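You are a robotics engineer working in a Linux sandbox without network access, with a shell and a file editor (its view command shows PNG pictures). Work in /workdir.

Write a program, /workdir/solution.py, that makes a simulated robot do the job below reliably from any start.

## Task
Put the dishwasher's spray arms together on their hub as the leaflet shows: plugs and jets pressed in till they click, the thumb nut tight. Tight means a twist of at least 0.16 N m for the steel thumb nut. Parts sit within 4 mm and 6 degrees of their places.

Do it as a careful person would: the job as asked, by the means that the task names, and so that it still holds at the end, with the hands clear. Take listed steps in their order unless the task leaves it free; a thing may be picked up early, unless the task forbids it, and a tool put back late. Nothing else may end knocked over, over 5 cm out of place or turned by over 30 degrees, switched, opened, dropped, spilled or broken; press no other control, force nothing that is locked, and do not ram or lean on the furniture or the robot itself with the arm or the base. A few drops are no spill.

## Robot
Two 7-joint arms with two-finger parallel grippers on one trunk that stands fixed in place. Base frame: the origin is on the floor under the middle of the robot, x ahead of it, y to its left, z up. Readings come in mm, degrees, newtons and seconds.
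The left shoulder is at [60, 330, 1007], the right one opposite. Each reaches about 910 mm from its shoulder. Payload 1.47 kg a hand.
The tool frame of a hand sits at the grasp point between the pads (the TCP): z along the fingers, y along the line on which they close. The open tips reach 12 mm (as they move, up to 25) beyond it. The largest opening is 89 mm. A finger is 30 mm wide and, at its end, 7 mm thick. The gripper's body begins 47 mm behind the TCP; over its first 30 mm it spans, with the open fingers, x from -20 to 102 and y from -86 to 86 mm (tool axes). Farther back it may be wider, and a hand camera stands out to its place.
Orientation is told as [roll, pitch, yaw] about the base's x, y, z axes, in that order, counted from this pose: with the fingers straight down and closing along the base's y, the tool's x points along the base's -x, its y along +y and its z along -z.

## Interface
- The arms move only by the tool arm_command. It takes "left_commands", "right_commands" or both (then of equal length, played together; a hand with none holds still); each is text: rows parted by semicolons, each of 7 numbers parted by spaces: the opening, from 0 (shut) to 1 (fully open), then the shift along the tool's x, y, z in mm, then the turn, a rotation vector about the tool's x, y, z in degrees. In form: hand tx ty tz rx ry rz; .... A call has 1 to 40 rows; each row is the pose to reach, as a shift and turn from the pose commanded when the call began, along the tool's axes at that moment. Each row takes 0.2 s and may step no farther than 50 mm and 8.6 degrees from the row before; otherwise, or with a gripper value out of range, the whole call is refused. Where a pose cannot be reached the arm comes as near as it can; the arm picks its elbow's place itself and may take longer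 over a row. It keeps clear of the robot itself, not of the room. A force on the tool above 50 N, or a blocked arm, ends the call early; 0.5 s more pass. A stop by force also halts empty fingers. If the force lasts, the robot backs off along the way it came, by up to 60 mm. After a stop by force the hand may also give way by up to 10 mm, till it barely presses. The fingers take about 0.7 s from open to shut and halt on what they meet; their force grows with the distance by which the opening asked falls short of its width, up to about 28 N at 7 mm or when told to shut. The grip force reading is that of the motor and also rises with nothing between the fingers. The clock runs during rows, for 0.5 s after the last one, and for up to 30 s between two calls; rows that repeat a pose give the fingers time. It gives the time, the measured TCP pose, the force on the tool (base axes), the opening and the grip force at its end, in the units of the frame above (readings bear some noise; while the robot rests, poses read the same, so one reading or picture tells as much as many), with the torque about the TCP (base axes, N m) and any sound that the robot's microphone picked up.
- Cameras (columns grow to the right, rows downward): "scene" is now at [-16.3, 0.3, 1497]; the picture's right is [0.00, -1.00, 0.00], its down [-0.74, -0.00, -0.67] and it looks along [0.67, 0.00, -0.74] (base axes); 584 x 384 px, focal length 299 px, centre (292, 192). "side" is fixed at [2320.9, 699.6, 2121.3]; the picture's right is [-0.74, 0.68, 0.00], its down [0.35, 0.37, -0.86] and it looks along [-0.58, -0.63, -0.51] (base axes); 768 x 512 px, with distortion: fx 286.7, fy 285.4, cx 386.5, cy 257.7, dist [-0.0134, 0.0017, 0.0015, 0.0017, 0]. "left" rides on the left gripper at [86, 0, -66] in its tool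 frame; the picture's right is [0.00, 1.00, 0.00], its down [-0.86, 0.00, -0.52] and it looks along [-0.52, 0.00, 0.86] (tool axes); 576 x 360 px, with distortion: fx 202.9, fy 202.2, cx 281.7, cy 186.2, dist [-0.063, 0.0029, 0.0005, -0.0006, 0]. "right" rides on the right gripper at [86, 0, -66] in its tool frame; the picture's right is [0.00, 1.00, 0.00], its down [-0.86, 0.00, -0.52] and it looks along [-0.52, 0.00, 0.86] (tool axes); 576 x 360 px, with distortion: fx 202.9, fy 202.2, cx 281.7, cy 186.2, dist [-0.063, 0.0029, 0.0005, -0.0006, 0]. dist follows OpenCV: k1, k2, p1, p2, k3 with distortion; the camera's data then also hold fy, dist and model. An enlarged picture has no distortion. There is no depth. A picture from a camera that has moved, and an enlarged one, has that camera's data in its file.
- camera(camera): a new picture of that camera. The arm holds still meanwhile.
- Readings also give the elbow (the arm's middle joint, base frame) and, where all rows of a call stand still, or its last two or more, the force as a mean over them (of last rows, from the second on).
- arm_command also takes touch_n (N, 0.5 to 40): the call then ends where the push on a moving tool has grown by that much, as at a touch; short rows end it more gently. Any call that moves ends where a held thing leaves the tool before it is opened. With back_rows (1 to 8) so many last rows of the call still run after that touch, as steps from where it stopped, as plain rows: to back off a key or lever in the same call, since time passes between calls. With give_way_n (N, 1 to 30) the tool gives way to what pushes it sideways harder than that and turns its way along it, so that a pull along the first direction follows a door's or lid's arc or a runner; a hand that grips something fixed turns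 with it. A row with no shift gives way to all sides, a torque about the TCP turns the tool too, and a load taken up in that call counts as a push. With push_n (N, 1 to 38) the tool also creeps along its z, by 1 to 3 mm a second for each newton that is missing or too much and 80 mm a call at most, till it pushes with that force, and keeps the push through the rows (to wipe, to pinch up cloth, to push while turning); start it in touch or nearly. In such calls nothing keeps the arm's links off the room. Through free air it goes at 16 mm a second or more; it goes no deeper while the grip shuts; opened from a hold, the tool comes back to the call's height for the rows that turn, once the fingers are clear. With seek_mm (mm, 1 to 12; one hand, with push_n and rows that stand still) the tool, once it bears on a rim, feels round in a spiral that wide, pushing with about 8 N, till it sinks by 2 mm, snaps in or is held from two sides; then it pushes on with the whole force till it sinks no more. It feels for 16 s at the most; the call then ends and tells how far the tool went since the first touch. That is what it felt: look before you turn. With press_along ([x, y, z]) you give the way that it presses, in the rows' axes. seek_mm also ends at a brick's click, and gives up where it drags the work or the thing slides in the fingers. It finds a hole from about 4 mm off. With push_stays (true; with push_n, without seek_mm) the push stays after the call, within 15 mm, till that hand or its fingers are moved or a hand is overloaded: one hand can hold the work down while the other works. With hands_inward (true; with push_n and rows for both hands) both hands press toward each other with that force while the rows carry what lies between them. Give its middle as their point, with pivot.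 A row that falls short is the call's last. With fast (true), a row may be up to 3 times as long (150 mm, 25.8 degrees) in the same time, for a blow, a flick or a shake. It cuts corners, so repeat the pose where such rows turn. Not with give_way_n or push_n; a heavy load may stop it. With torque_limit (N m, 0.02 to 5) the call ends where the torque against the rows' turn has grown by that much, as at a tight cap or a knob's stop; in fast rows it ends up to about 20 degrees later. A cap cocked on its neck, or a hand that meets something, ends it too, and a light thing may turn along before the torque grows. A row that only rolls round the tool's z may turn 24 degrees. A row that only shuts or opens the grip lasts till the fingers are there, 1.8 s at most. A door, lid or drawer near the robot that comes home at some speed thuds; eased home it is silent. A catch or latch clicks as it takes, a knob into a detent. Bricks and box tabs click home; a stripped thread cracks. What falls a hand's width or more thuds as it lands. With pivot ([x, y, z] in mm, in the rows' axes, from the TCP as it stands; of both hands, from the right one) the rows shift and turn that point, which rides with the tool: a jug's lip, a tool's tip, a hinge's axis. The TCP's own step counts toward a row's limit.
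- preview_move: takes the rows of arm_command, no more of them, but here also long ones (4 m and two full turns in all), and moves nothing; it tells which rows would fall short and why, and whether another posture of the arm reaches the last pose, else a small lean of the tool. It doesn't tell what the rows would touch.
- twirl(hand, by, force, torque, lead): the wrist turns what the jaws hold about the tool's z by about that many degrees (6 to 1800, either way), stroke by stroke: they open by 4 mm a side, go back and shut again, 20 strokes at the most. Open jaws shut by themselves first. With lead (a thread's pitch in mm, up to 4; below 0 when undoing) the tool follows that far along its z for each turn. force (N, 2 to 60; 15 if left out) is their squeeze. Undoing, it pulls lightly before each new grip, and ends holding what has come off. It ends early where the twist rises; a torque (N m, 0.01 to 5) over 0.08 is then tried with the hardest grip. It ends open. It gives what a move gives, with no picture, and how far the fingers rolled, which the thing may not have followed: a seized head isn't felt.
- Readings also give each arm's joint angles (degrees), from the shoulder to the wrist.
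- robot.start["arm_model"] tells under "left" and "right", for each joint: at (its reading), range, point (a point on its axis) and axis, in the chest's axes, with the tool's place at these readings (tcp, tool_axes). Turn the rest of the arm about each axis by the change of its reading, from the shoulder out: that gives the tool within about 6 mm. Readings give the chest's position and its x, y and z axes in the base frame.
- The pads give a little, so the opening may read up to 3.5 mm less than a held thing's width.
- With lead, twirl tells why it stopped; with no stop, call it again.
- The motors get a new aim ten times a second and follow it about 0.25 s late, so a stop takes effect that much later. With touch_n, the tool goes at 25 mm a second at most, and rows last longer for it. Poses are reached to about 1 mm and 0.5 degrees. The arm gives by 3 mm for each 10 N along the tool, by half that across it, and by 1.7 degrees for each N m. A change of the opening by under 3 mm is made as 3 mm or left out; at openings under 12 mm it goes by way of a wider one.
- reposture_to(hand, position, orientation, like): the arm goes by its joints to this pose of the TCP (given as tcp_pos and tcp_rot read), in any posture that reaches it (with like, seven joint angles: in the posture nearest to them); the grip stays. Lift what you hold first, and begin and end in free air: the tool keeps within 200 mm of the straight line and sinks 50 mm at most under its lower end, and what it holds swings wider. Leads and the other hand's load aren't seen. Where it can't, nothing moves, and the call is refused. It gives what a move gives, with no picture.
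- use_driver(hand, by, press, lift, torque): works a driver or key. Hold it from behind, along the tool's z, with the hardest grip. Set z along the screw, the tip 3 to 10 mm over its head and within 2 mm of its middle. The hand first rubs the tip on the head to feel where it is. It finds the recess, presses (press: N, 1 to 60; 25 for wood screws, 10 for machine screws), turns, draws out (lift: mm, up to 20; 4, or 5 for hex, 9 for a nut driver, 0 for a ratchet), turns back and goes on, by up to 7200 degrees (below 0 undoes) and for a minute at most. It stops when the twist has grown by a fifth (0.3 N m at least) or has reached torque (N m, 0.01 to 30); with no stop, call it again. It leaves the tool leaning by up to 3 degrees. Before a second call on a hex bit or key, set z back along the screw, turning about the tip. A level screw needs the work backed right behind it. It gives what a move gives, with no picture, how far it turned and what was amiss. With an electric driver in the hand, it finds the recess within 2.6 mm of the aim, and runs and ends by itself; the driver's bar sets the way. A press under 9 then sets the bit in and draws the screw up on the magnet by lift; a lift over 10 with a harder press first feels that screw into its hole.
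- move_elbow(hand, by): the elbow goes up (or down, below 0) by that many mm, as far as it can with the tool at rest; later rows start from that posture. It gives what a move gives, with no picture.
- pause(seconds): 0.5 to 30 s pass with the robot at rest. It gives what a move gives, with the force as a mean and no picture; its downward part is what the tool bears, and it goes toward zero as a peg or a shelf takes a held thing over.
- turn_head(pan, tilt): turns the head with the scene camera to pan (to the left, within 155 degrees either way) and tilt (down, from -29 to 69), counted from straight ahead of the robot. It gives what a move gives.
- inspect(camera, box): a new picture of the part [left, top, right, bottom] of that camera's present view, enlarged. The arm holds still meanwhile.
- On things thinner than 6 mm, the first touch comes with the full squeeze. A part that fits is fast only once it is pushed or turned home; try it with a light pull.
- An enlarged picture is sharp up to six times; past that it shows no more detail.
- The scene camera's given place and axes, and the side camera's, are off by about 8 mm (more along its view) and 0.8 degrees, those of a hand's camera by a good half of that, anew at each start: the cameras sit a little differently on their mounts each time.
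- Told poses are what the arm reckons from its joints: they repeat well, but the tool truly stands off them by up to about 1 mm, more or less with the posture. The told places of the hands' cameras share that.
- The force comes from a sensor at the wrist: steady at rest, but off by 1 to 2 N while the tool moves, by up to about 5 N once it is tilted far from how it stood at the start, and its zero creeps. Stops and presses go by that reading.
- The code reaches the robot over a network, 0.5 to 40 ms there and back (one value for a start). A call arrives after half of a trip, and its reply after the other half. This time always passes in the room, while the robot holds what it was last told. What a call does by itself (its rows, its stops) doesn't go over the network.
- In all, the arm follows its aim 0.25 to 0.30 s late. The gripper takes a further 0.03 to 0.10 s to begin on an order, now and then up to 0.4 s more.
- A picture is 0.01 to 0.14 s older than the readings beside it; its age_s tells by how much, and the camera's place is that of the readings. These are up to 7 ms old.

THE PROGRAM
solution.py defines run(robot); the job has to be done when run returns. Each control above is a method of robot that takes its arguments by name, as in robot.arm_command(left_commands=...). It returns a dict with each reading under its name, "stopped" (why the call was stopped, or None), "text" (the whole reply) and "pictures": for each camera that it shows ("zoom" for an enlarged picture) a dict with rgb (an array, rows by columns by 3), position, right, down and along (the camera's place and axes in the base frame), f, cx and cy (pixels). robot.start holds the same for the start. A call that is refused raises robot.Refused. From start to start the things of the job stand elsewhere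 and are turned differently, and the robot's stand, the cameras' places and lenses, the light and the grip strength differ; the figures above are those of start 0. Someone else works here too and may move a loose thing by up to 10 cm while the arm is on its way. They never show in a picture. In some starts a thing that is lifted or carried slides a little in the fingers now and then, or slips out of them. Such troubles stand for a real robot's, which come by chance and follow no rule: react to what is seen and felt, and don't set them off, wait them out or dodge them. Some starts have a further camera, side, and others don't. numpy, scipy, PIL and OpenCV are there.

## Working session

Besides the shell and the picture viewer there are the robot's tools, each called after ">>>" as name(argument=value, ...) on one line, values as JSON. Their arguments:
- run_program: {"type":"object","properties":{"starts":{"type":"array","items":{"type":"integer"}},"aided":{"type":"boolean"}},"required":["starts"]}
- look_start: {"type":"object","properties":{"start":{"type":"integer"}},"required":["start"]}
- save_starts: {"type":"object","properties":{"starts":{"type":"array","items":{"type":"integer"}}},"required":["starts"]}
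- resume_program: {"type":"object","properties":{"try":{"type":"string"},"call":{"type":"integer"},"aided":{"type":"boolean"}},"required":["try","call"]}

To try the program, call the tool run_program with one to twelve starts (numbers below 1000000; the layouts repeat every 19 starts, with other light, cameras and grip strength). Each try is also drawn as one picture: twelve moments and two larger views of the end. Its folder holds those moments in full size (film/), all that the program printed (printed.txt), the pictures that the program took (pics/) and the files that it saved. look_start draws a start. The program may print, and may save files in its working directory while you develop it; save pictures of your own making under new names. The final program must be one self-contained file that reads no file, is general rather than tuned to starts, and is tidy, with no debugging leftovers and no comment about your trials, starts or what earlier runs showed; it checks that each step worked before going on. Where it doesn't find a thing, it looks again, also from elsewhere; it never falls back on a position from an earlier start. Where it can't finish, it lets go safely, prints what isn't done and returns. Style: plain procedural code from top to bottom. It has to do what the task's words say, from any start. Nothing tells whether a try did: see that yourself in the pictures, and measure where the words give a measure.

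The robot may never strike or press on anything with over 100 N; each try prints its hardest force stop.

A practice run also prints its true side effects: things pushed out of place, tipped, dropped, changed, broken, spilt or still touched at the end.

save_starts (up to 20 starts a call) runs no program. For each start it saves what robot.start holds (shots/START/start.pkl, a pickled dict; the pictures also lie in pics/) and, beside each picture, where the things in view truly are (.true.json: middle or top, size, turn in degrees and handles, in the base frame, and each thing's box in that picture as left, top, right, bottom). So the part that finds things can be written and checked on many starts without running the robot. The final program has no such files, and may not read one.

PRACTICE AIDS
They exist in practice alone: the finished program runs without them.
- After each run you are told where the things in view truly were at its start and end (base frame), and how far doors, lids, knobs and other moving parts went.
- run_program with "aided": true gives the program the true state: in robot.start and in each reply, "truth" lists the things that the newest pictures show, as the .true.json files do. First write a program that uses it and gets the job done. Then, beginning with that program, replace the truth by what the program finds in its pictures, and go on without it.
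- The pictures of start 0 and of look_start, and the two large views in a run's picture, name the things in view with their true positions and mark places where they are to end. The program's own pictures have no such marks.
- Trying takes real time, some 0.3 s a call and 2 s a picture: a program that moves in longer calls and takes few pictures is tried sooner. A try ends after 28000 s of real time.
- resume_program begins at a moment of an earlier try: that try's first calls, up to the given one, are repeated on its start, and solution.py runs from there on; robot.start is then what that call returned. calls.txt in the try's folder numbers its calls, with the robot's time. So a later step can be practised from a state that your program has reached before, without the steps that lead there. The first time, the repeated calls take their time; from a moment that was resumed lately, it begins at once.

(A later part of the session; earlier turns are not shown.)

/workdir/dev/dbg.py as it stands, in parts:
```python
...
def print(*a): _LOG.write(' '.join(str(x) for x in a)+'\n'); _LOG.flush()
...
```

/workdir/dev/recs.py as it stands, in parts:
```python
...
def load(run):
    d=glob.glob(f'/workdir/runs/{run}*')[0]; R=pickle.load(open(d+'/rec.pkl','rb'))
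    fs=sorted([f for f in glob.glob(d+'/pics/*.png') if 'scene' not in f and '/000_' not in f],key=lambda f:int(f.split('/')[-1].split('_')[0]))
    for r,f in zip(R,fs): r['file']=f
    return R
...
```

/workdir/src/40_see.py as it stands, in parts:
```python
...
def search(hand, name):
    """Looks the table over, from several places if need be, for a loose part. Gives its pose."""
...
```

View /workdir/start0/pics/000_scene.png

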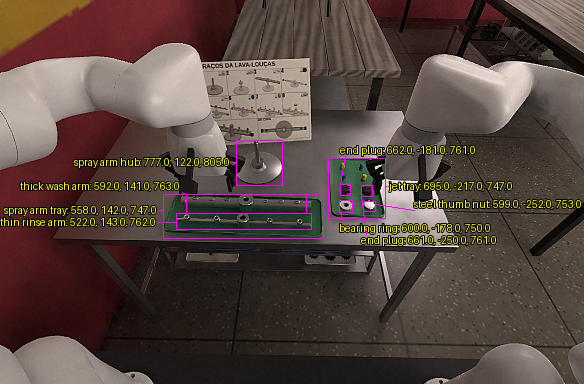

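>>> run_program(starts=[19009,38010,57011,76012,95013,114014,133015,152016,171017,190018,209000,228001])

```text
start 19009: the program ran to its end; ended at 847 s after 632 calls; force stops 0; side effects: none; picture: runs/038_start19009/film.png
truly, at the start (base frame, mm): spray arm hub middle [776.0, 40.0, 805.0], turned -94.0 degrees; bearing ring middle [527.0, -292.0, 750.0], turned 10.0 degrees; thick wash arm middle [611.0, 80.0, 763.0], turned -86.0 degrees; thin rinse arm middle [541.0, 75.0, 762.0], turned -86.0 degrees; end plug middle [589.0, -284.0, 761.0], turned 9.0 degrees; end plug middle [600.0, -352.0, 761.0], turned -170.0 degrees; blue rinse jet middle [650.0, -273.0, 758.0], turned 10.0 degrees; blue rinse jet middle [716.0, -333.0, 758.0], turned 10.0 degrees; yellow rinse jet middle [662.0, -342.0, 758.0], turned 10.0 degrees; yellow rinse jet middle [705.0, -264.0, 758.0], turned 10.0 degrees; steel thumb nut middle [539.0, -365.0, 753.0], turned 10.0 degrees; spray arm tray middle [577.0, 78.0, 747.0], turned -86.0 degrees; jet tray middle [627.0, -313.0, 747.0], turned -80.0 degrees
truly, at the end (base frame, mm): spray arm hub middle [755.0, 92.0, 805.0], turned -101.0 degrees; bearing ring middle [756.0, 92.0, 781.0], turned 34.0 degrees; thick wash arm middle [756.0, 92.0, 806.0], turned -85.0 degrees; thin rinse arm middle [756.0, 92.0, 843.0], turned -87.0 degrees; end plug middle [738.0, 300.0, 806.0], turned -175.0 degrees; end plug middle [774.0, -116.0, 806.0], turned 5.0 degrees; blue rinse jet middle [745.0, 262.0, 859.0], turned 21.0 degrees; blue rinse jet middle [766.0, -78.0, 859.0], turned 3.0 degrees; yellow rinse jet middle [751.0, 172.0, 859.0], turned 22.0 degrees; yellow rinse jet middle [760.0, 12.0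, 859.0], turned 2.0 degrees; steel thumb nut middle [755.0, 92.0, 871.0], turned 6.0 degrees; jet tray middle [627.0, -312.0, 747.0], turned -80.0 degrees; spray arm tray middle [577.0, 78.0, 747.0], turned -86.0 degrees

start 38010: the program ran to its end; ended at 825 s after 607 calls; force stops 0; side effects: none; picture: runs/038_start38010/film.png
truly, at the start (base frame, mm): spray arm hub middle [774.0, 89.0, 805.0], turned -83.0 degrees; bearing ring middle [554.0, -294.0, 750.0], turned 24.0 degrees; thick wash arm middle [607.0, 103.0, 763.0], turned -90.0 degrees; thin rinse arm middle [537.0, 104.0, 762.0], turned -90.0 degrees; end plug middle [611.0, -271.0, 761.0], turned 24.0 degrees; end plug middle [640.0, -334.0, 761.0], turned -156.0 degrees; blue rinse jet middle [669.0, -244.0, 758.0], turned 24.0 degrees; blue rinse jet middle [748.0, -285.0, 758.0], turned 24.0 degrees; yellow rinse jet middle [697.0, -308.0, 758.0], turned 24.0 degrees; yellow rinse jet middle [719.0, -222.0, 758.0], turned 24.0 degrees; steel thumb nut middle [584.0, -362.0, 753.0], turned 24.0 degrees; spray arm tray middle [573.0, 104.0, 747.0], turned -90.0 degrees; jet tray middle [656.0, -289.0, 747.0], turned -66.0 degrees
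truly, at the end (base frame, mm): spray arm hub middle [750.0, 88.0, 805.0], turned -82.0 degrees; bearing ring middle [750.0, 88.0, 781.0], turned 29.0 degrees; thick wash arm middle [750.0, 88.0, 806.0], turned -90.0 degrees; thin rinse arm middle [750.0, 87.0, 843.0], turned -90.0 degrees; end plug middle [749.0, 297.0, 806.0], turned -180.0 degrees; end plug middle [752.0, -121.0, 806.0], turned 0.0 degrees; blue rinse jet middle [749.0, 257.0, 859.0], turned 31.0 degrees; blue rinse jet middle [751.0, -83.0, 859.0], turned 6.0 degrees; yellow rinse jet middle [750.0, 7.0, 859.0], turned 17.0 degrees; yellow rinse jet middle [750.0, 167.0, 859.0], turned 21.0 degrees; steel thumb nut middle [750.0, 88.0, 871.0], turned 13.0 degrees; jet tray middle [656.0, -288.0, 747.0], turned -65.0 degrees; spray arm tray middle [573.0, 104.0, 747.0], turned -90.0 degrees

start 57011: the program ran to its end; ended at 849 s after 624 calls; force stops 0; side effects: none; picture: runs/038_start57011/film.png
truly, at the start (base frame, mm): spray arm hub middle [773.0, 129.0, 805.0], turned -94.0 degrees; bearing ring middle [577.0, -181.0, 750.0], turned -10.0 degrees; thick wash arm middle [605.0, 157.0, 763.0], turned -90.0 degrees; thin rinse arm middle [535.0, 158.0, 762.0], turned -90.0 degrees; end plug middle [638.0, -194.0, 761.0], turned -11.0 degrees; end plug middle [626.0, -262.0, 761.0], turned 170.0 degrees; blue rinse jet middle [700.0, -205.0, 758.0], turned -10.0 degrees; blue rinse jet middle [741.0, -284.0, 758.0], turned -10.0 degrees; yellow rinse jet middle [687.0, -274.0, 758.0], turned -10.0 degrees; yellow rinse jet middle [754.0, -215.0, 758.0], turned -10.0 degrees; steel thumb nut middle [564.0, -254.0, 753.0], turned -10.0 degrees; spray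 arm tray middle [571.0, 158.0, 747.0], turned -90.0 degrees; jet tray middle [664.0, -234.0, 747.0], turned -100.0 degrees
truly, at the end (base frame, mm): spray arm hub middle [740.0, 81.0, 805.0], turned -93.0 degrees; bearing ring middle [741.0, 81.0, 781.0], turned 5.0 degrees; thick wash arm middle [741.0, 81.0, 806.0], turned -90.0 degrees; thin rinse arm middle [741.0, 80.0, 843.0], turned -90.0 degrees; end plug middle [740.0, 290.0, 806.0], turned -180.0 degrees; end plug middle [742.0, -128.0, 806.0], turned 0.0 degrees; blue rinse jet middle [741.0, 250.0, 859.0], turned -5.0 degrees; blue rinse jet middle [741.0, -90.0, 859.0], turned -26.0 degrees; yellow rinse jet middle [741.0, 160.0, 859.0], turned -10.0 degrees; yellow rinse jet middle [741.0, 0.0, 859.0], turned -25.0 degrees; steel thumb nut middle [740.0, 81.0, 871.0], turned -22.0 degrees; jet tray middle [664.0, -235.0, 747.0], turned -100.0 degrees; spray arm tray middle [571.0, 158.0, 747.0], turned -90.0 degrees

start 76012: the program ran to its end; ended at 860 s after 621 calls; force stops 0; side effects: none; picture: runs/038_start76012/film.png
truly, at the start (base frame, mm): spray arm hub middle [771.0, 193.0, 805.0], turned -99.0 degrees; bearing ring middle [567.0, -200.0, 750.0], turned 16.0 degrees; thick wash arm middle [602.0, 224.0, 763.0], turned -93.0 degrees; thin rinse arm middle [532.0, 228.0, 762.0], turned -93.0 degrees; end plug middle [627.0, -186.0, 761.0], turned 16.0 degrees; end plug middle [646.0, -252.0, 761.0], turned -164.0 degrees; blue rinse jet middle [688.0, -168.0, 758.0], turned 16.0 degrees; blue rinse jet middle [760.0, -221.0, 758.0], turned 16.0 degrees; yellow rinse jet middle [707.0, -236.0, 758.0], turned 16.0 degrees; yellow rinse jet middle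 [741.0, -153.0, 758.0], turned 16.0 degrees; steel thumb nut middle [587.0, -272.0, 753.0], turned 16.0 degrees; jet tray middle [668.0, -210.0, 747.0], turned -74.0 degrees
truly, at the end (base frame, mm): spray arm hub middle [738.0, 88.0, 805.0], turned -103.0 degrees; bearing ring middle [738.0, 89.0, 781.0], turned 31.0 degrees; thick wash arm middle [738.0, 88.0, 806.0], turned -92.0 degrees; thin rinse arm middle [738.0, 88.0, 843.0], turned -90.0 degrees; end plug middle [745.0, 297.0, 806.0], turned 178.0 degrees; end plug middle [732.0, -121.0, 806.0], turned -2.0 degrees; blue rinse jet middle [739.0, 258.0, 859.0], turned 15.0 degrees; blue rinse jet middle [737.0, -82.0, 859.0], turned -5.0 degrees; yellow rinse jet middle [739.0, 168.0, 859.0], turned 16.0 degrees; yellow rinse jet middle [738.0, 8.0, 859.0], turned -3.0 degrees; steel thumb nut middle [738.0, 88.0, 871.0], turned 3.0 degrees; spray arm tray middle [568.0, 226.0, 747.0], turned -93.0 degrees; jet tray middle [668.0, -210.0, 747.0], turned -74.0 degrees

start 95013: the program ran to its end; ended at 858 s after 634 calls; force stops 0; side effects: none; picture: runs/038_start95013/film.png
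truly, at the start (base frame, mm): spray arm hub middle [765.0, 189.0, 805.0], turned -93.0 degrees; bearing ring middle [597.0, -190.0, 750.0], turned -6.0 degrees; thick wash arm middle [599.0, 200.0, 763.0], turned -88.0 degrees; thin rinse arm middle [529.0, 197.0, 762.0], turned -88.0 degrees; end plug middle [658.0, -199.0, 761.0], turned -6.0 degrees; end plug middle [651.0, -267.0, 761.0], turned 174.0 degrees; blue rinse jet middle [721.0, -205.0, 758.0], turned -6.0 degrees; blue rinse jet middle [768.0, -280.0, 758.0], turned -6.0 degrees; yellow rinse jet middle [714.0, -274.0, 758.0], turned -6.0 degrees; yellow rinse jet middle [776.0, -211.0, 758.0], turned -6.0 degrees; steel thumb nut middle [589.0, -263.0, 753.0], turned -6.0 degrees; spray arm tray middle [565.0, 198.0, 747.0], turned -88.0 degrees
truly, at the end (base frame, mm): spray arm hub middle [737.0, 89.0, 805.0], turned -90.0 degrees; bearing ring middle [738.0, 89.0, 781.0], turned 9.0 degrees; thick wash arm middle [738.0, 89.0, 806.0], turned -88.0 degrees; thin rinse arm middle [738.0, 89.0, 843.0], turned -89.0 degrees; end plug middle [730.0, 297.0, 806.0], turned -178.0 degrees; end plug middle [747.0, -120.0, 806.0], turned 2.0 degrees; blue rinse jet middle [735.0, 259.0, 859.0], turned -1.0 degrees; blue rinse jet middle [741.0, -81.0, 859.0], turned -27.0 degrees; yellow rinse jet middle [737.0, 169.0, 859.0], turned -8.0 degrees; yellow rinse jet middle [739.0, 9.0, 859.0], turned -23.0 degrees; steel thumb nut middle [737.0, 89.0, 871.0], turned -23.0 degrees; spray arm tray middle [565.0, 198.0, 747.0], turned -88.0 degrees; jet tray middle [688.0, -236.0, 747.0], turned -96.0 degrees

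start 114014: the program ran to its end; ended at 812 s after 593 calls; force stops 0; side effects: none; picture: runs/038_start114014/film.png
truly, at the start (base frame, mm): spray arm hub middle [755.0, 61.0, 805.0], turned -92.0 degrees; bearing ring middle [541.0, -209.0, 750.0], turned 6.0 degrees; thick wash arm middle [595.0, 142.0, 763.0], turned -91.0 degrees; thin rinse arm middle [525.0, 144.0, 762.0], turned -91.0 degrees; end plug middle [603.0, -205.0, 761.0], turned 6.0 degrees; end plug middle [610.0, -274.0, 761.0], turned -174.0 degrees; blue rinse jet middle [666.0, -199.0, 758.0], turned 6.0 degrees; blue rinse jet middle [728.0, -263.0, 758.0], turned 6.0 degrees; yellow rinse jet middle [673.0, -268.0, 758.0], turned 6.0 degrees; yellow rinse jet middle [721.0, -193.0, 758.0], turned 6.0 degrees; steel thumb nut middle [549.0, -283.0, 753.0], turned 6.0 degrees; spray arm tray middle [561.0, 143.0, 747.0], turned -91.0 degrees; jet tray middle [640.0, -236.0, 747.0], turned -84.0 degrees
truly, at the end (base frame, mm): spray arm hub middle [755.0, 61.0, 805.0], turned -92.0 degrees; bearing ring middle [755.0, 61.0, 781.0], turned 16.0 degrees; thick wash arm middle [756.0, 60.0, 806.0], turned -91.0 degrees; thin rinse arm middle [755.0, 60.0, 843.0], turned -90.0 degrees; end plug middle [758.0, 269.0, 806.0], turned 179.0 degrees; end plug middle [754.0, -148.0, 806.0], turned -1.0 degrees; blue rinse jet middle [754.0, 230.0, 859.0], turned 8.0 degrees; blue rinse jet middle [757.0, -110.0, 859.0], turned -12.0 degrees; yellow rinse jet middle [755.0, 140.0, 859.0], turned 8.0 degrees; yellow rinse jet middle [756.0, -20.0, 859.0], turned -11.0 degrees; steel thumb nut middle [755.0, 61.0, 871.0], turned -12.0 degrees; jet tray middle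 [640.0, -236.0, 747.0], turned -84.0 degrees; spray arm tray middle [561.0, 143.0, 747.0], turned -91.0 degrees

start 133015: the program ran to its end; ended at 833 s after 626 calls; force stops 0; side effects: none; picture: runs/038_start133015/film.png
truly, at the start (base frame, mm): spray arm hub middle [764.0, 112.0, 805.0], turned -95.0 degrees; bearing ring middle [596.0, -144.0, 750.0], turned 1.0 degrees; thick wash arm middle [602.0, 234.0, 763.0], turned -87.0 degrees; thin rinse arm middle [532.0, 231.0, 762.0], turned -87.0 degrees; end plug middle [658.0, -146.0, 761.0], turned 0.0 degrees; end plug middle [659.0, -215.0, 761.0], turned -179.0 degrees; blue rinse jet middle [721.0, -145.0, 758.0], turned 1.0 degrees; blue rinse jet middle [777.0, -214.0, 758.0], turned 1.0 degrees; yellow rinse jet middle [722.0, -215.0, 758.0], turned 1.0 degrees; yellow rinse jet middle [776.0, -144.0, 758.0], turned 1.0 degrees; steel thumb nut middle [597.0, -218.0, 753.0], turned 1.0 degrees; spray arm tray middle [568.0, 233.0, 747.0], turned -87.0 degrees; jet tray middle [692.0, -180.0, 747.0], turned -89.0 degrees
truly, at the end (base frame, mm): spray arm hub middle [743.0, 87.0, 805.0], turned -94.0 degrees; bearing ring middle [744.0, 86.0, 781.0], turned 13.0 degrees; thick wash arm middle [744.0, 87.0, 806.0], turned -87.0 degrees; thin rinse arm middle [744.0, 86.0, 843.0], turned -87.0 degrees; end plug middle [734.0, 295.0, 806.0], turned -177.0 degrees; end plug middle [754.0, -122.0, 806.0], turned 3.0 degrees; blue rinse jet middle [735.0, 256.0, 859.0], turned 0.0 degrees; blue rinse jet middle [752.0, -84.0, 859.0], turned -20.0 degrees; yellow rinse jet middle [740.0, 166.0, 859.0], turned -3.0 degrees; yellow rinse jet middle [748.0, 6.0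, 859.0], turned -18.0 degrees; steel thumb nut middle [743.0, 87.0, 871.0], turned -22.0 degrees; spray arm tray middle [568.0, 233.0, 747.0], turned -87.0 degrees; jet tray middle [692.0, -180.0, 747.0], turned -89.0 degrees
the bearing ring: the fingers did not close on the ring

start 152016: the program ran to its end; ended at 846 s after 615 calls; force stops 0; side effects: none; picture: runs/038_start152016/film.png
truly, at the start (base frame, mm): spray arm hub middle [765.0, 197.0, 805.0], turned -94.0 degrees; bearing ring middle [580.0, -202.0, 750.0], turned 0.0 degrees; thick wash arm middle [606.0, 161.0, 763.0], turned -90.0 degrees; thin rinse arm middle [536.0, 161.0, 762.0], turned -90.0 degrees; end plug middle [642.0, -204.0, 761.0], turned 0.0 degrees; end plug middle [642.0, -273.0, 761.0], turned -179.0 degrees; blue rinse jet middle [705.0, -203.0, 758.0], turned 0.0 degrees; blue rinse jet middle [760.0, -273.0, 758.0], turned 0.0 degrees; yellow rinse jet middle [705.0, -273.0, 758.0], turned 0.0 degrees; yellow rinse jet middle [760.0, -203.0, 758.0], turned 0.0 degrees; steel thumb nut middle [580.0, -276.0, 753.0], turned 0.0 degrees; spray arm tray middle [572.0, 161.0, 747.0], turned -90.0 degrees; jet tray middle [675.0, -238.0, 747.0], turned -90.0 degrees
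truly, at the end (base frame, mm): spray arm hub middle [736.0, 90.0, 805.0], turned -88.0 degrees; bearing ring middle [736.0, 90.0, 781.0], turned 13.0 degrees; thick wash arm middle [737.0, 90.0, 806.0], turned -90.0 degrees; thin rinse arm middle [736.0, 90.0, 843.0], turned -89.0 degrees; end plug middle [736.0, 299.0, 806.0], turned -180.0 degrees; end plug middle [738.0, -119.0, 806.0], turned 0.0 degrees; blue rinse jet middle [733.0, 260.0, 859.0], turned 2.0 degrees; blue rinse jet middle [740.0, -80.0, 859.0], turned -19.0 degrees; yellow rinse jet middle [735.0, 170.0, 859.0], turned -3.0 degrees; yellow rinse jet middle [738.0, 10.0, 859.0], turned -16.0 degrees; steel thumb nut middle [736.0, 90.0, 871.0], turned -11.0 degrees; jet tray middle [675.0, -238.0, 747.0], turned -89.0 degrees; spray arm tray middle [572.0, 161.0, 747.0], turned -90.0 degrees

start 171017: the program ran to its end; ended at 860 s after 622 calls; force stops 0; side effects: none; picture: runs/038_start171017/film.png
truly, at the start (base frame, mm): spray arm hub middle [763.0, 179.0, 805.0], turned -94.0 degrees; bearing ring middle [551.0, -183.0, 750.0], turned 1.0 degrees; thick wash arm middle [601.0, 184.0, 763.0], turned -93.0 degrees; thin rinse arm middle [531.0, 187.0, 762.0], turned -93.0 degrees; end plug middle [613.0, -184.0, 761.0], turned 1.0 degrees; end plug middle [613.0, -253.0, 761.0], turned -179.0 degrees; blue rinse jet middle [676.0, -183.0, 758.0], turned 1.0 degrees; blue rinse jet middle [731.0, -253.0, 758.0], turned 1.0 degrees; yellow rinse jet middle [676.0, -253.0, 758.0], turned 1.0 degrees; yellow rinse jet middle [731.0, -183.0, 758.0], turned 1.0 degrees; steel thumb nut middle [551.0, -257.0, 753.0], turned 1.0 degrees; spray arm tray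 middle [567.0, 185.0, 747.0], turned -93.0 degrees; jet tray middle [646.0, -219.0, 747.0], turned -89.0 degrees
truly, at the end (base frame, mm): spray arm hub middle [733.0, 90.0, 805.0], turned -90.0 degrees; bearing ring middle [734.0, 90.0, 781.0], turned 12.0 degrees; thick wash arm middle [734.0, 90.0, 806.0], turned -92.0 degrees; thin rinse arm middle [734.0, 90.0, 843.0], turned -92.0 degrees; end plug middle [740.0, 299.0, 806.0], turned 178.0 degrees; end plug middle [728.0, -118.0, 806.0], turned -2.0 degrees; blue rinse jet middle [739.0, 260.0, 859.0], turned -2.0 degrees; blue rinse jet middle [729.0, -80.0, 859.0], turned -24.0 degrees; yellow rinse jet middle [736.0, 170.0, 859.0], turned -2.0 degrees; yellow rinse jet middle [731.0, 10.0, 859.0], turned -20.0 degrees; steel thumb nut middle [733.0, 90.0, 871.0], turned -18.0 degrees; spray arm tray middle [567.0, 185.0, 747.0], turned -93.0 degrees; jet tray middle [646.0, -218.0, 747.0], turned -89.0 degrees

start 190018: the program ran to its end; ended at 827 s after 609 calls; force stops 0; side effects: none; picture: runs/038_start190018/film.png
truly, at the start (base frame, mm): spray arm hub middle [768.0, 185.0, 805.0], turned -98.0 degrees; bearing ring middle [604.0, -180.0, 750.0], turned -2.0 degrees; thick wash arm middle [600.0, 190.0, 763.0], turned -93.0 degrees; thin rinse arm middle [530.0, 193.0, 762.0], turned -93.0 degrees; end plug middle [666.0, -185.0, 761.0], turned -2.0 degrees; end plug middle [663.0, -254.0, 761.0], turned 178.0 degrees; blue rinse jet middle [729.0, -188.0, 758.0], turned -2.0 degrees; blue rinse jet middle [781.0, -260.0, 758.0], turned -2.0 degrees; yellow rinse jet middle [726.0, -258.0, 758.0], turned -2.0 degrees; yellow rinse jet middle [784.0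, -190.0, 758.0], turned -2.0 degrees; steel thumb nut middle [601.0, -254.0, 753.0], turned -2.0 degrees; spray arm tray middle [566.0, 191.0, 747.0], turned -93.0 degrees; jet tray middle [698.0, -221.0, 747.0], turned -92.0 degrees
truly, at the end (base frame, mm): spray arm hub middle [732.0, 83.0, 805.0], turned -98.0 degrees; bearing ring middle [731.0, 83.0, 781.0], turned 11.0 degrees; thick wash arm middle [732.0, 83.0, 806.0], turned -92.0 degrees; thin rinse arm middle [732.0, 83.0, 843.0], turned -91.0 degrees; end plug middle [740.0, 292.0, 806.0], turned 178.0 degrees; end plug middle [725.0, -125.0, 806.0], turned -2.0 degrees; blue rinse jet middle [735.0, 253.0, 859.0], turned -3.0 degrees; blue rinse jet middle [729.0, -87.0, 859.0], turned -25.0 degrees; yellow rinse jet middle [733.0, 163.0, 859.0], turned -11.0 degrees; yellow rinse jet middle [730.0, 3.0, 859.0], turned -23.0 degrees; steel thumb nut middle [732.0, 83.0, 871.0], turned -25.0 degrees; spray arm tray middle [566.0, 191.0, 747.0], turned -93.0 degrees; jet tray middle [698.0, -222.0, 747.0], turned -93.0 degrees

start 209000: the program ran to its end; ended at 854 s after 615 calls; force stops 0; side effects: none; picture: runs/038_start209000/film.png
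truly, at the start (base frame, mm): spray arm hub middle [777.0, 122.0, 805.0], turned -91.0 degrees; bearing ring middle [600.0, -178.0, 750.0], turned -1.0 degrees; thick wash arm middle [592.0, 141.0, 763.0], turned -91.0 degrees; thin rinse arm middle [522.0, 143.0, 762.0], turned -91.0 degrees; end plug middle [662.0, -181.0, 761.0], turned -1.0 degrees; end plug middle [661.0, -250.0, 761.0], turned 179.0 degrees; blue rinse jet middle [725.0, -182.0, 758.0], turned -1.0 degrees; blue rinse jet middle [779.0, -254.0, 758.0], turned -1.0 degrees; yellow rinse jet middle [724.0, -252.0, 758.0], turned -1.0 degrees; yellow rinse jet middle [780.0, -184.0, 758.0], turned -1.0 degrees; steel thumb nut middle [599.0, -252.0, 753.0], turned -1.0 degrees; spray arm tray middle [558.0, 142.0, 747.0], turned -91.0 degrees; jet tray middle [695.0, -217.0, 747.0], turned -91.0 degrees
truly, at the end (base frame, mm): spray arm hub middle [735.0, 82.0, 805.0], turned -92.0 degrees; bearing ring middle [736.0, 82.0, 781.0], turned 13.0 degrees; thick wash arm middle [736.0, 82.0, 806.0], turned -91.0 degrees; thin rinse arm middle [736.0, 82.0, 843.0], turned -90.0 degrees; end plug middle [740.0, 291.0, 806.0], turned 179.0 degrees; end plug middle [733.0, -127.0, 806.0], turned -1.0 degrees; blue rinse jet middle [735.0, -88.0, 859.0], turned -27.0 degrees; blue rinse jet middle [737.0, 252.0, 859.0], turned 7.0 degrees; yellow rinse jet middle [736.0, 2.0, 859.0], turned -15.0 degrees; yellow rinse jet middle [736.0, 162.0, 859.0], turned -7.0 degrees; steel thumb nut middle [735.0, 82.0, 871.0], turned -12.0 degrees; spray arm tray middle [558.0, 142.0, 747.0], turned -91.0 degrees; jet tray middle [695.0, -217.0, 747.0], turned -91.0 degrees

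start 228001: the program ran to its end; ended at 816 s after 611 calls; force stops 0; side effects: none; picture: runs/038_start228001/film.png
truly, at the start (base frame, mm): spray arm hub middle [763.0, 133.0, 805.0], turned -91.0 degrees; bearing ring middle [539.0, -188.0, 750.0], turned -6.0 degrees; thick wash arm middle [615.0, 192.0, 763.0], turned -91.0 degrees; thin rinse arm middle [545.0, 193.0, 762.0], turned -91.0 degrees; end plug middle [600.0, -197.0, 761.0], turned -6.0 degrees; end plug middle [593.0, -265.0, 761.0], turned 174.0 degrees; blue rinse jet middle [663.0, -203.0, 758.0], turned -6.0 degrees; blue rinse jet middle [710.0, -278.0, 758.0], turned -6.0 degrees; yellow rinse jet middle [655.0, -273.0, 758.0], turned -6.0 degrees; yellow rinse jet middle [717.0, -209.0, 758.0], turned -6.0 degrees; steel thumb nut middle [531.0, -261.0, 753.0], turned -6.0 degrees; spray arm tray middle [581.0, 192.0, 747.0], turned -91.0 degrees; jet tray middle [629.0, -235.0, 747.0], turned -96.0 degrees
truly, at the end (base frame, mm): spray arm hub middle [744.0, 88.0, 805.0], turned -93.0 degrees; bearing ring middle [744.0, 87.0, 781.0], turned 3.0 degrees; thick wash arm middle [745.0, 88.0, 806.0], turned -90.0 degrees; thin rinse arm middle [745.0, 88.0, 843.0], turned -91.0 degrees; end plug middle [747.0, 297.0, 806.0], turned 180.0 degrees; end plug middle [744.0, -121.0, 806.0], turned 0.0 degrees; blue rinse jet middle [741.0, -82.0, 859.0], turned -30.0 degrees; blue rinse jet middle [749.0, 258.0, 859.0], turned 1.0 degrees; yellow rinse jet middle [747.0, 168.0, 859.0], turned -6.0 degrees; yellow rinse jet middle [743.0, 8.0, 859.0], turned -21.0 degrees; steel thumb nut middle [744.0, 88.0, 871.0], turned -25.0 degrees; jet tray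 middle [630.0, -235.0, 747.0], turned -96.0 degrees; spray arm tray middle [581.0, 192.0, 747.0], turned -91.0 degrees
```

```bash
cd /workdir && ls runs/038_start133015 runs/038_start133015/film | head -40; for d in runs/038_*; do echo "$d: $(cat $d/printed.txt | tr '\n' '|')"; done; sed -n 55,100p runs/038_start133015/calls.txt | cut -c1-200
```

```text
runs/038_start133015:
calls.txt
film
film.png
pics
printed.txt
solution.py

runs/038_start133015/film:
00_0s.png
01_37s.png
02_72s.png
03_94s.png
04_137s.png
05_196s.png
06_273s.png
07_378s.png
08_523s.png
09_614s.png
10_722s.png
11_833s.png
runs/038_start114014: 
runs/038_start133015: the bearing ring: the fingers did not close on the ring|
runs/038_start152016: 
runs/038_start171017: 
runs/038_start190018: 
runs/038_start19009: 
runs/038_start209000: 
runs/038_start228001: 
runs/038_start38010: 
runs/038_start57011: 
runs/038_start76012: 
runs/038_start95013: 
55 61.9 s inspect
56 62.0 s inspect
57 66.8 s arm_command
58 69.7 s arm_command
59 70.8 s arm_command
60 72.2 s arm_command
61 73.6 s arm_command
62 74.9 s arm_command
63 75.8 s arm_command
64 76.8 s arm_command
65 77.7 s arm_command
66 78.6 s arm_command
67 79.6 s arm_command
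68 80.7 s arm_command
69 81.6 s arm_command
70 82.8 s arm_command
71 85.7 s arm_command
72 85.7 s inspect
73 85.7 s inspect
74 87.0 s reposture_to
75 88.3 s reposture_to
76 89.7 s reposture_to
77 90.7 s arm_command
78 90.7 s inspect
79 90.9 s inspect
80 92.7 s reposture_to
81 93.9 s reposture_to
82 94.9 s arm_command
83 94.9 s inspect
84 95.8 s reposture_to
85 96.8 s arm_command
86 96.8 s inspect
87 97.7 s arm_command
88 99.6 s arm_command
89 100.6 s arm_command
90 101.7 s arm_command
91 102.8 s arm_command
92 105.0 s arm_command
93 106.3 s reposture_to
94 107.2 s arm_command
95 107.2 s inspect
96 107.5 s inspect
97 109.1 s reposture_to
98 110.0 s arm_command
99 110.0 s inspect
100 111.0 s reposture_to
```

```bash
cd /workdir && ls runs/038_start133015/pics | grep png | sed -n 28,60p | tr '\n' ' '; sed -n 100,125p runs/038_start133015/calls.txt | tr '\n' ';'
```

```text
060_zoom.png 062_zoom.png 065_zoom.png 066_zoom.png 086_zoom.png 087_zoom.png 093_zoom.png 094_zoom.png 099_zoom.png 102_zoom.png 113_zoom.png 114_zoom.png 117_zoom.png 121_zoom.png 127_zoom.png 131_zoom.png 132_zoom.png 136_zoom.png 149_zoom.png 150_zoom.png 151_zoom.png 156_zoom.png 157_zoom.png 159_zoom.png 164_zoom.png 165_zoom.png 167_zoom.png 168_zoom.png 174_zoom.png 179_zoom.png 180_zoom.png 183_zoom.png 195_zoom.png 100 111.0 s reposture_to;101 111.9 s arm_command;102 111.9 s inspect;103 112.9 s arm_command;104 114.8 s arm_command;105 116.3 s arm_command;106 118.0 s arm_command;107 118.0 s inspect;108 120.0 s arm_command;109 121.7 s reposture_to;110 122.6 s arm_command;111 122.6 s inspect;112 122.6 s inspect;113 124.2 s arm_command;114 125.1 s arm_command;115 125.1 s inspect;116 126.3 s arm_command;117 127.2 s arm_command;118 128.1 s arm_command;119 136.7 s arm_command;120 137.8 s arm_command;121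 138.7 s arm_command;122 140.5 s arm_command;123 141.7 s arm_command;124 143.0 s reposture_to;125 143.9 s arm_command;
```

```bash
cd /workdir && python3 - <<'EOF'
from PIL import Image, ImageDraw
n=['093','094','099','102','113','114','117','121','127']
M=Image.new('RGB',(576*3,360*3))
for i,k in enumerate(n):
    im=Image.open(f'runs/038_start133015/pics/{k}_zoom.png').convert('RGB').resize((576,360)); ImageDraw.Draw(im).text((5,5),k,fill='red')
    M.paste(im,((i%3)*576,(i//3)*360))
M.save('/tmp/m.png')
EOF
```

```text
(no output)
```

View /tmp/m.png

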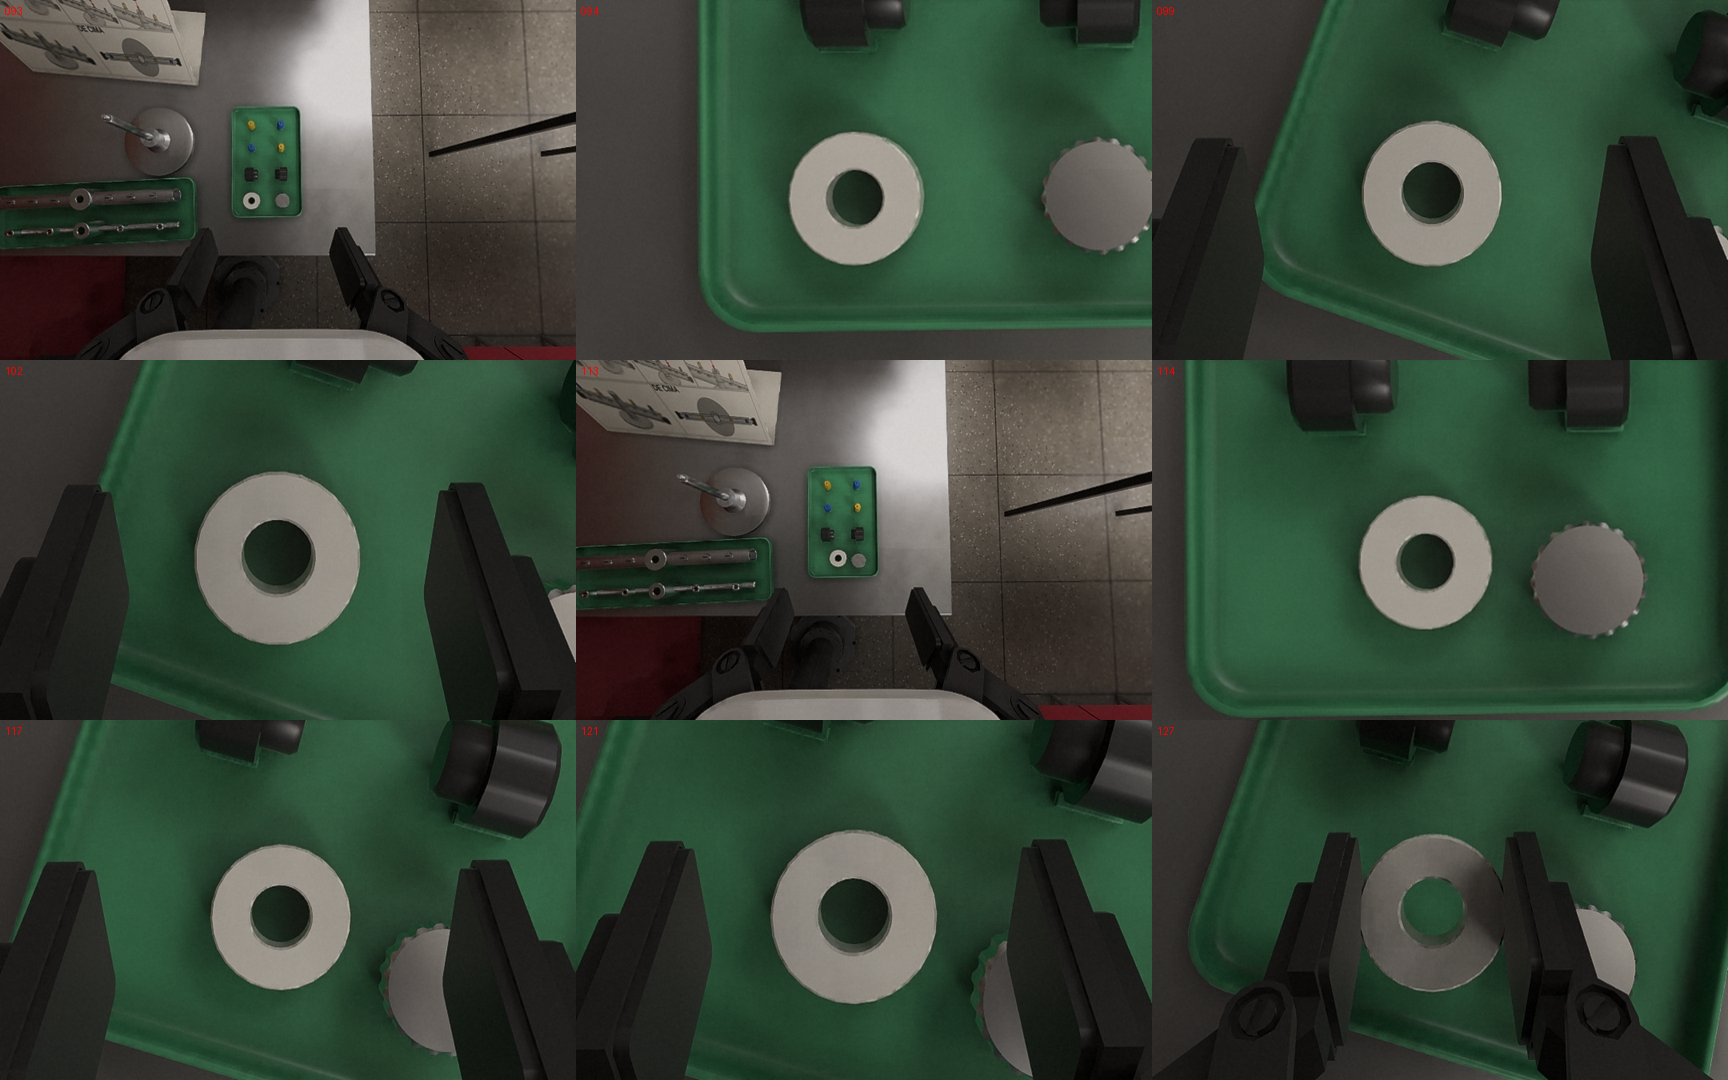

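```bash
cd /workdir && python3 - <<'EOF'
import glob,pickle,re
import numpy as np
for d in sorted(glob.glob('runs/036_*')):
    L=open(d+'/log.txt').read().splitlines()
    i=[k for k,l in enumerate(L) if l.startswith('== lining')][0]
    n0=int(re.search(r'# (\d+)',L[i]).group(1))
    rows=[l for l in L[:i] if re.match(r'\s+#\d+ .* r p=',l)][-14:]
    tz=[(float(re.search(r'T=\S+ \S+ (\S+)',l).group(1)),float(re.search(r'w=(\S+)',l).group(1))) for l in rows]
    free=[t for t,w in tz if w>40]; held=[t for t,w in tz if w<40]
    rec=pickle.load(open(d+'/rec.pkl','rb'))
    ny=[t['yaw'] for r in rec if r['n']>=n0 for t in r['truth'] if 'nut' in t['name']]
    txt='\n'.join(L)
    print(d[-3:], 'twist %.2f'%(max(held)-free[-1]), 'nut yaw while lining up', sorted(set(ny)), 'crack' in txt, 'thud' in txt)
EOF
```

```text
301 twist 0.36 nut yaw while lining up [-18.0] False False
302 twist 0.36 nut yaw while lining up [-22.0] False False
303 twist 0.47 nut yaw while lining up [-40.0] False False
304 twist 0.31 nut yaw while lining up [-20.0] False False
305 twist 0.49 nut yaw while lining up [-27.0] False False
306 twist 0.32 nut yaw while lining up [-14.0] False False
307 twist 0.38 nut yaw while lining up [-37.0] False False
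308 twist 0.44 nut yaw while lining up [-36.0] False False
309 twist 0.36 nut yaw while lining up [-19.0] False False
310 twist 0.35 nut yaw while lining up [-31.0] False False
311 twist 0.49 nut yaw while lining up [-27.0] False False
312 twist 0.45 nut yaw while lining up [-6.0] False False
```

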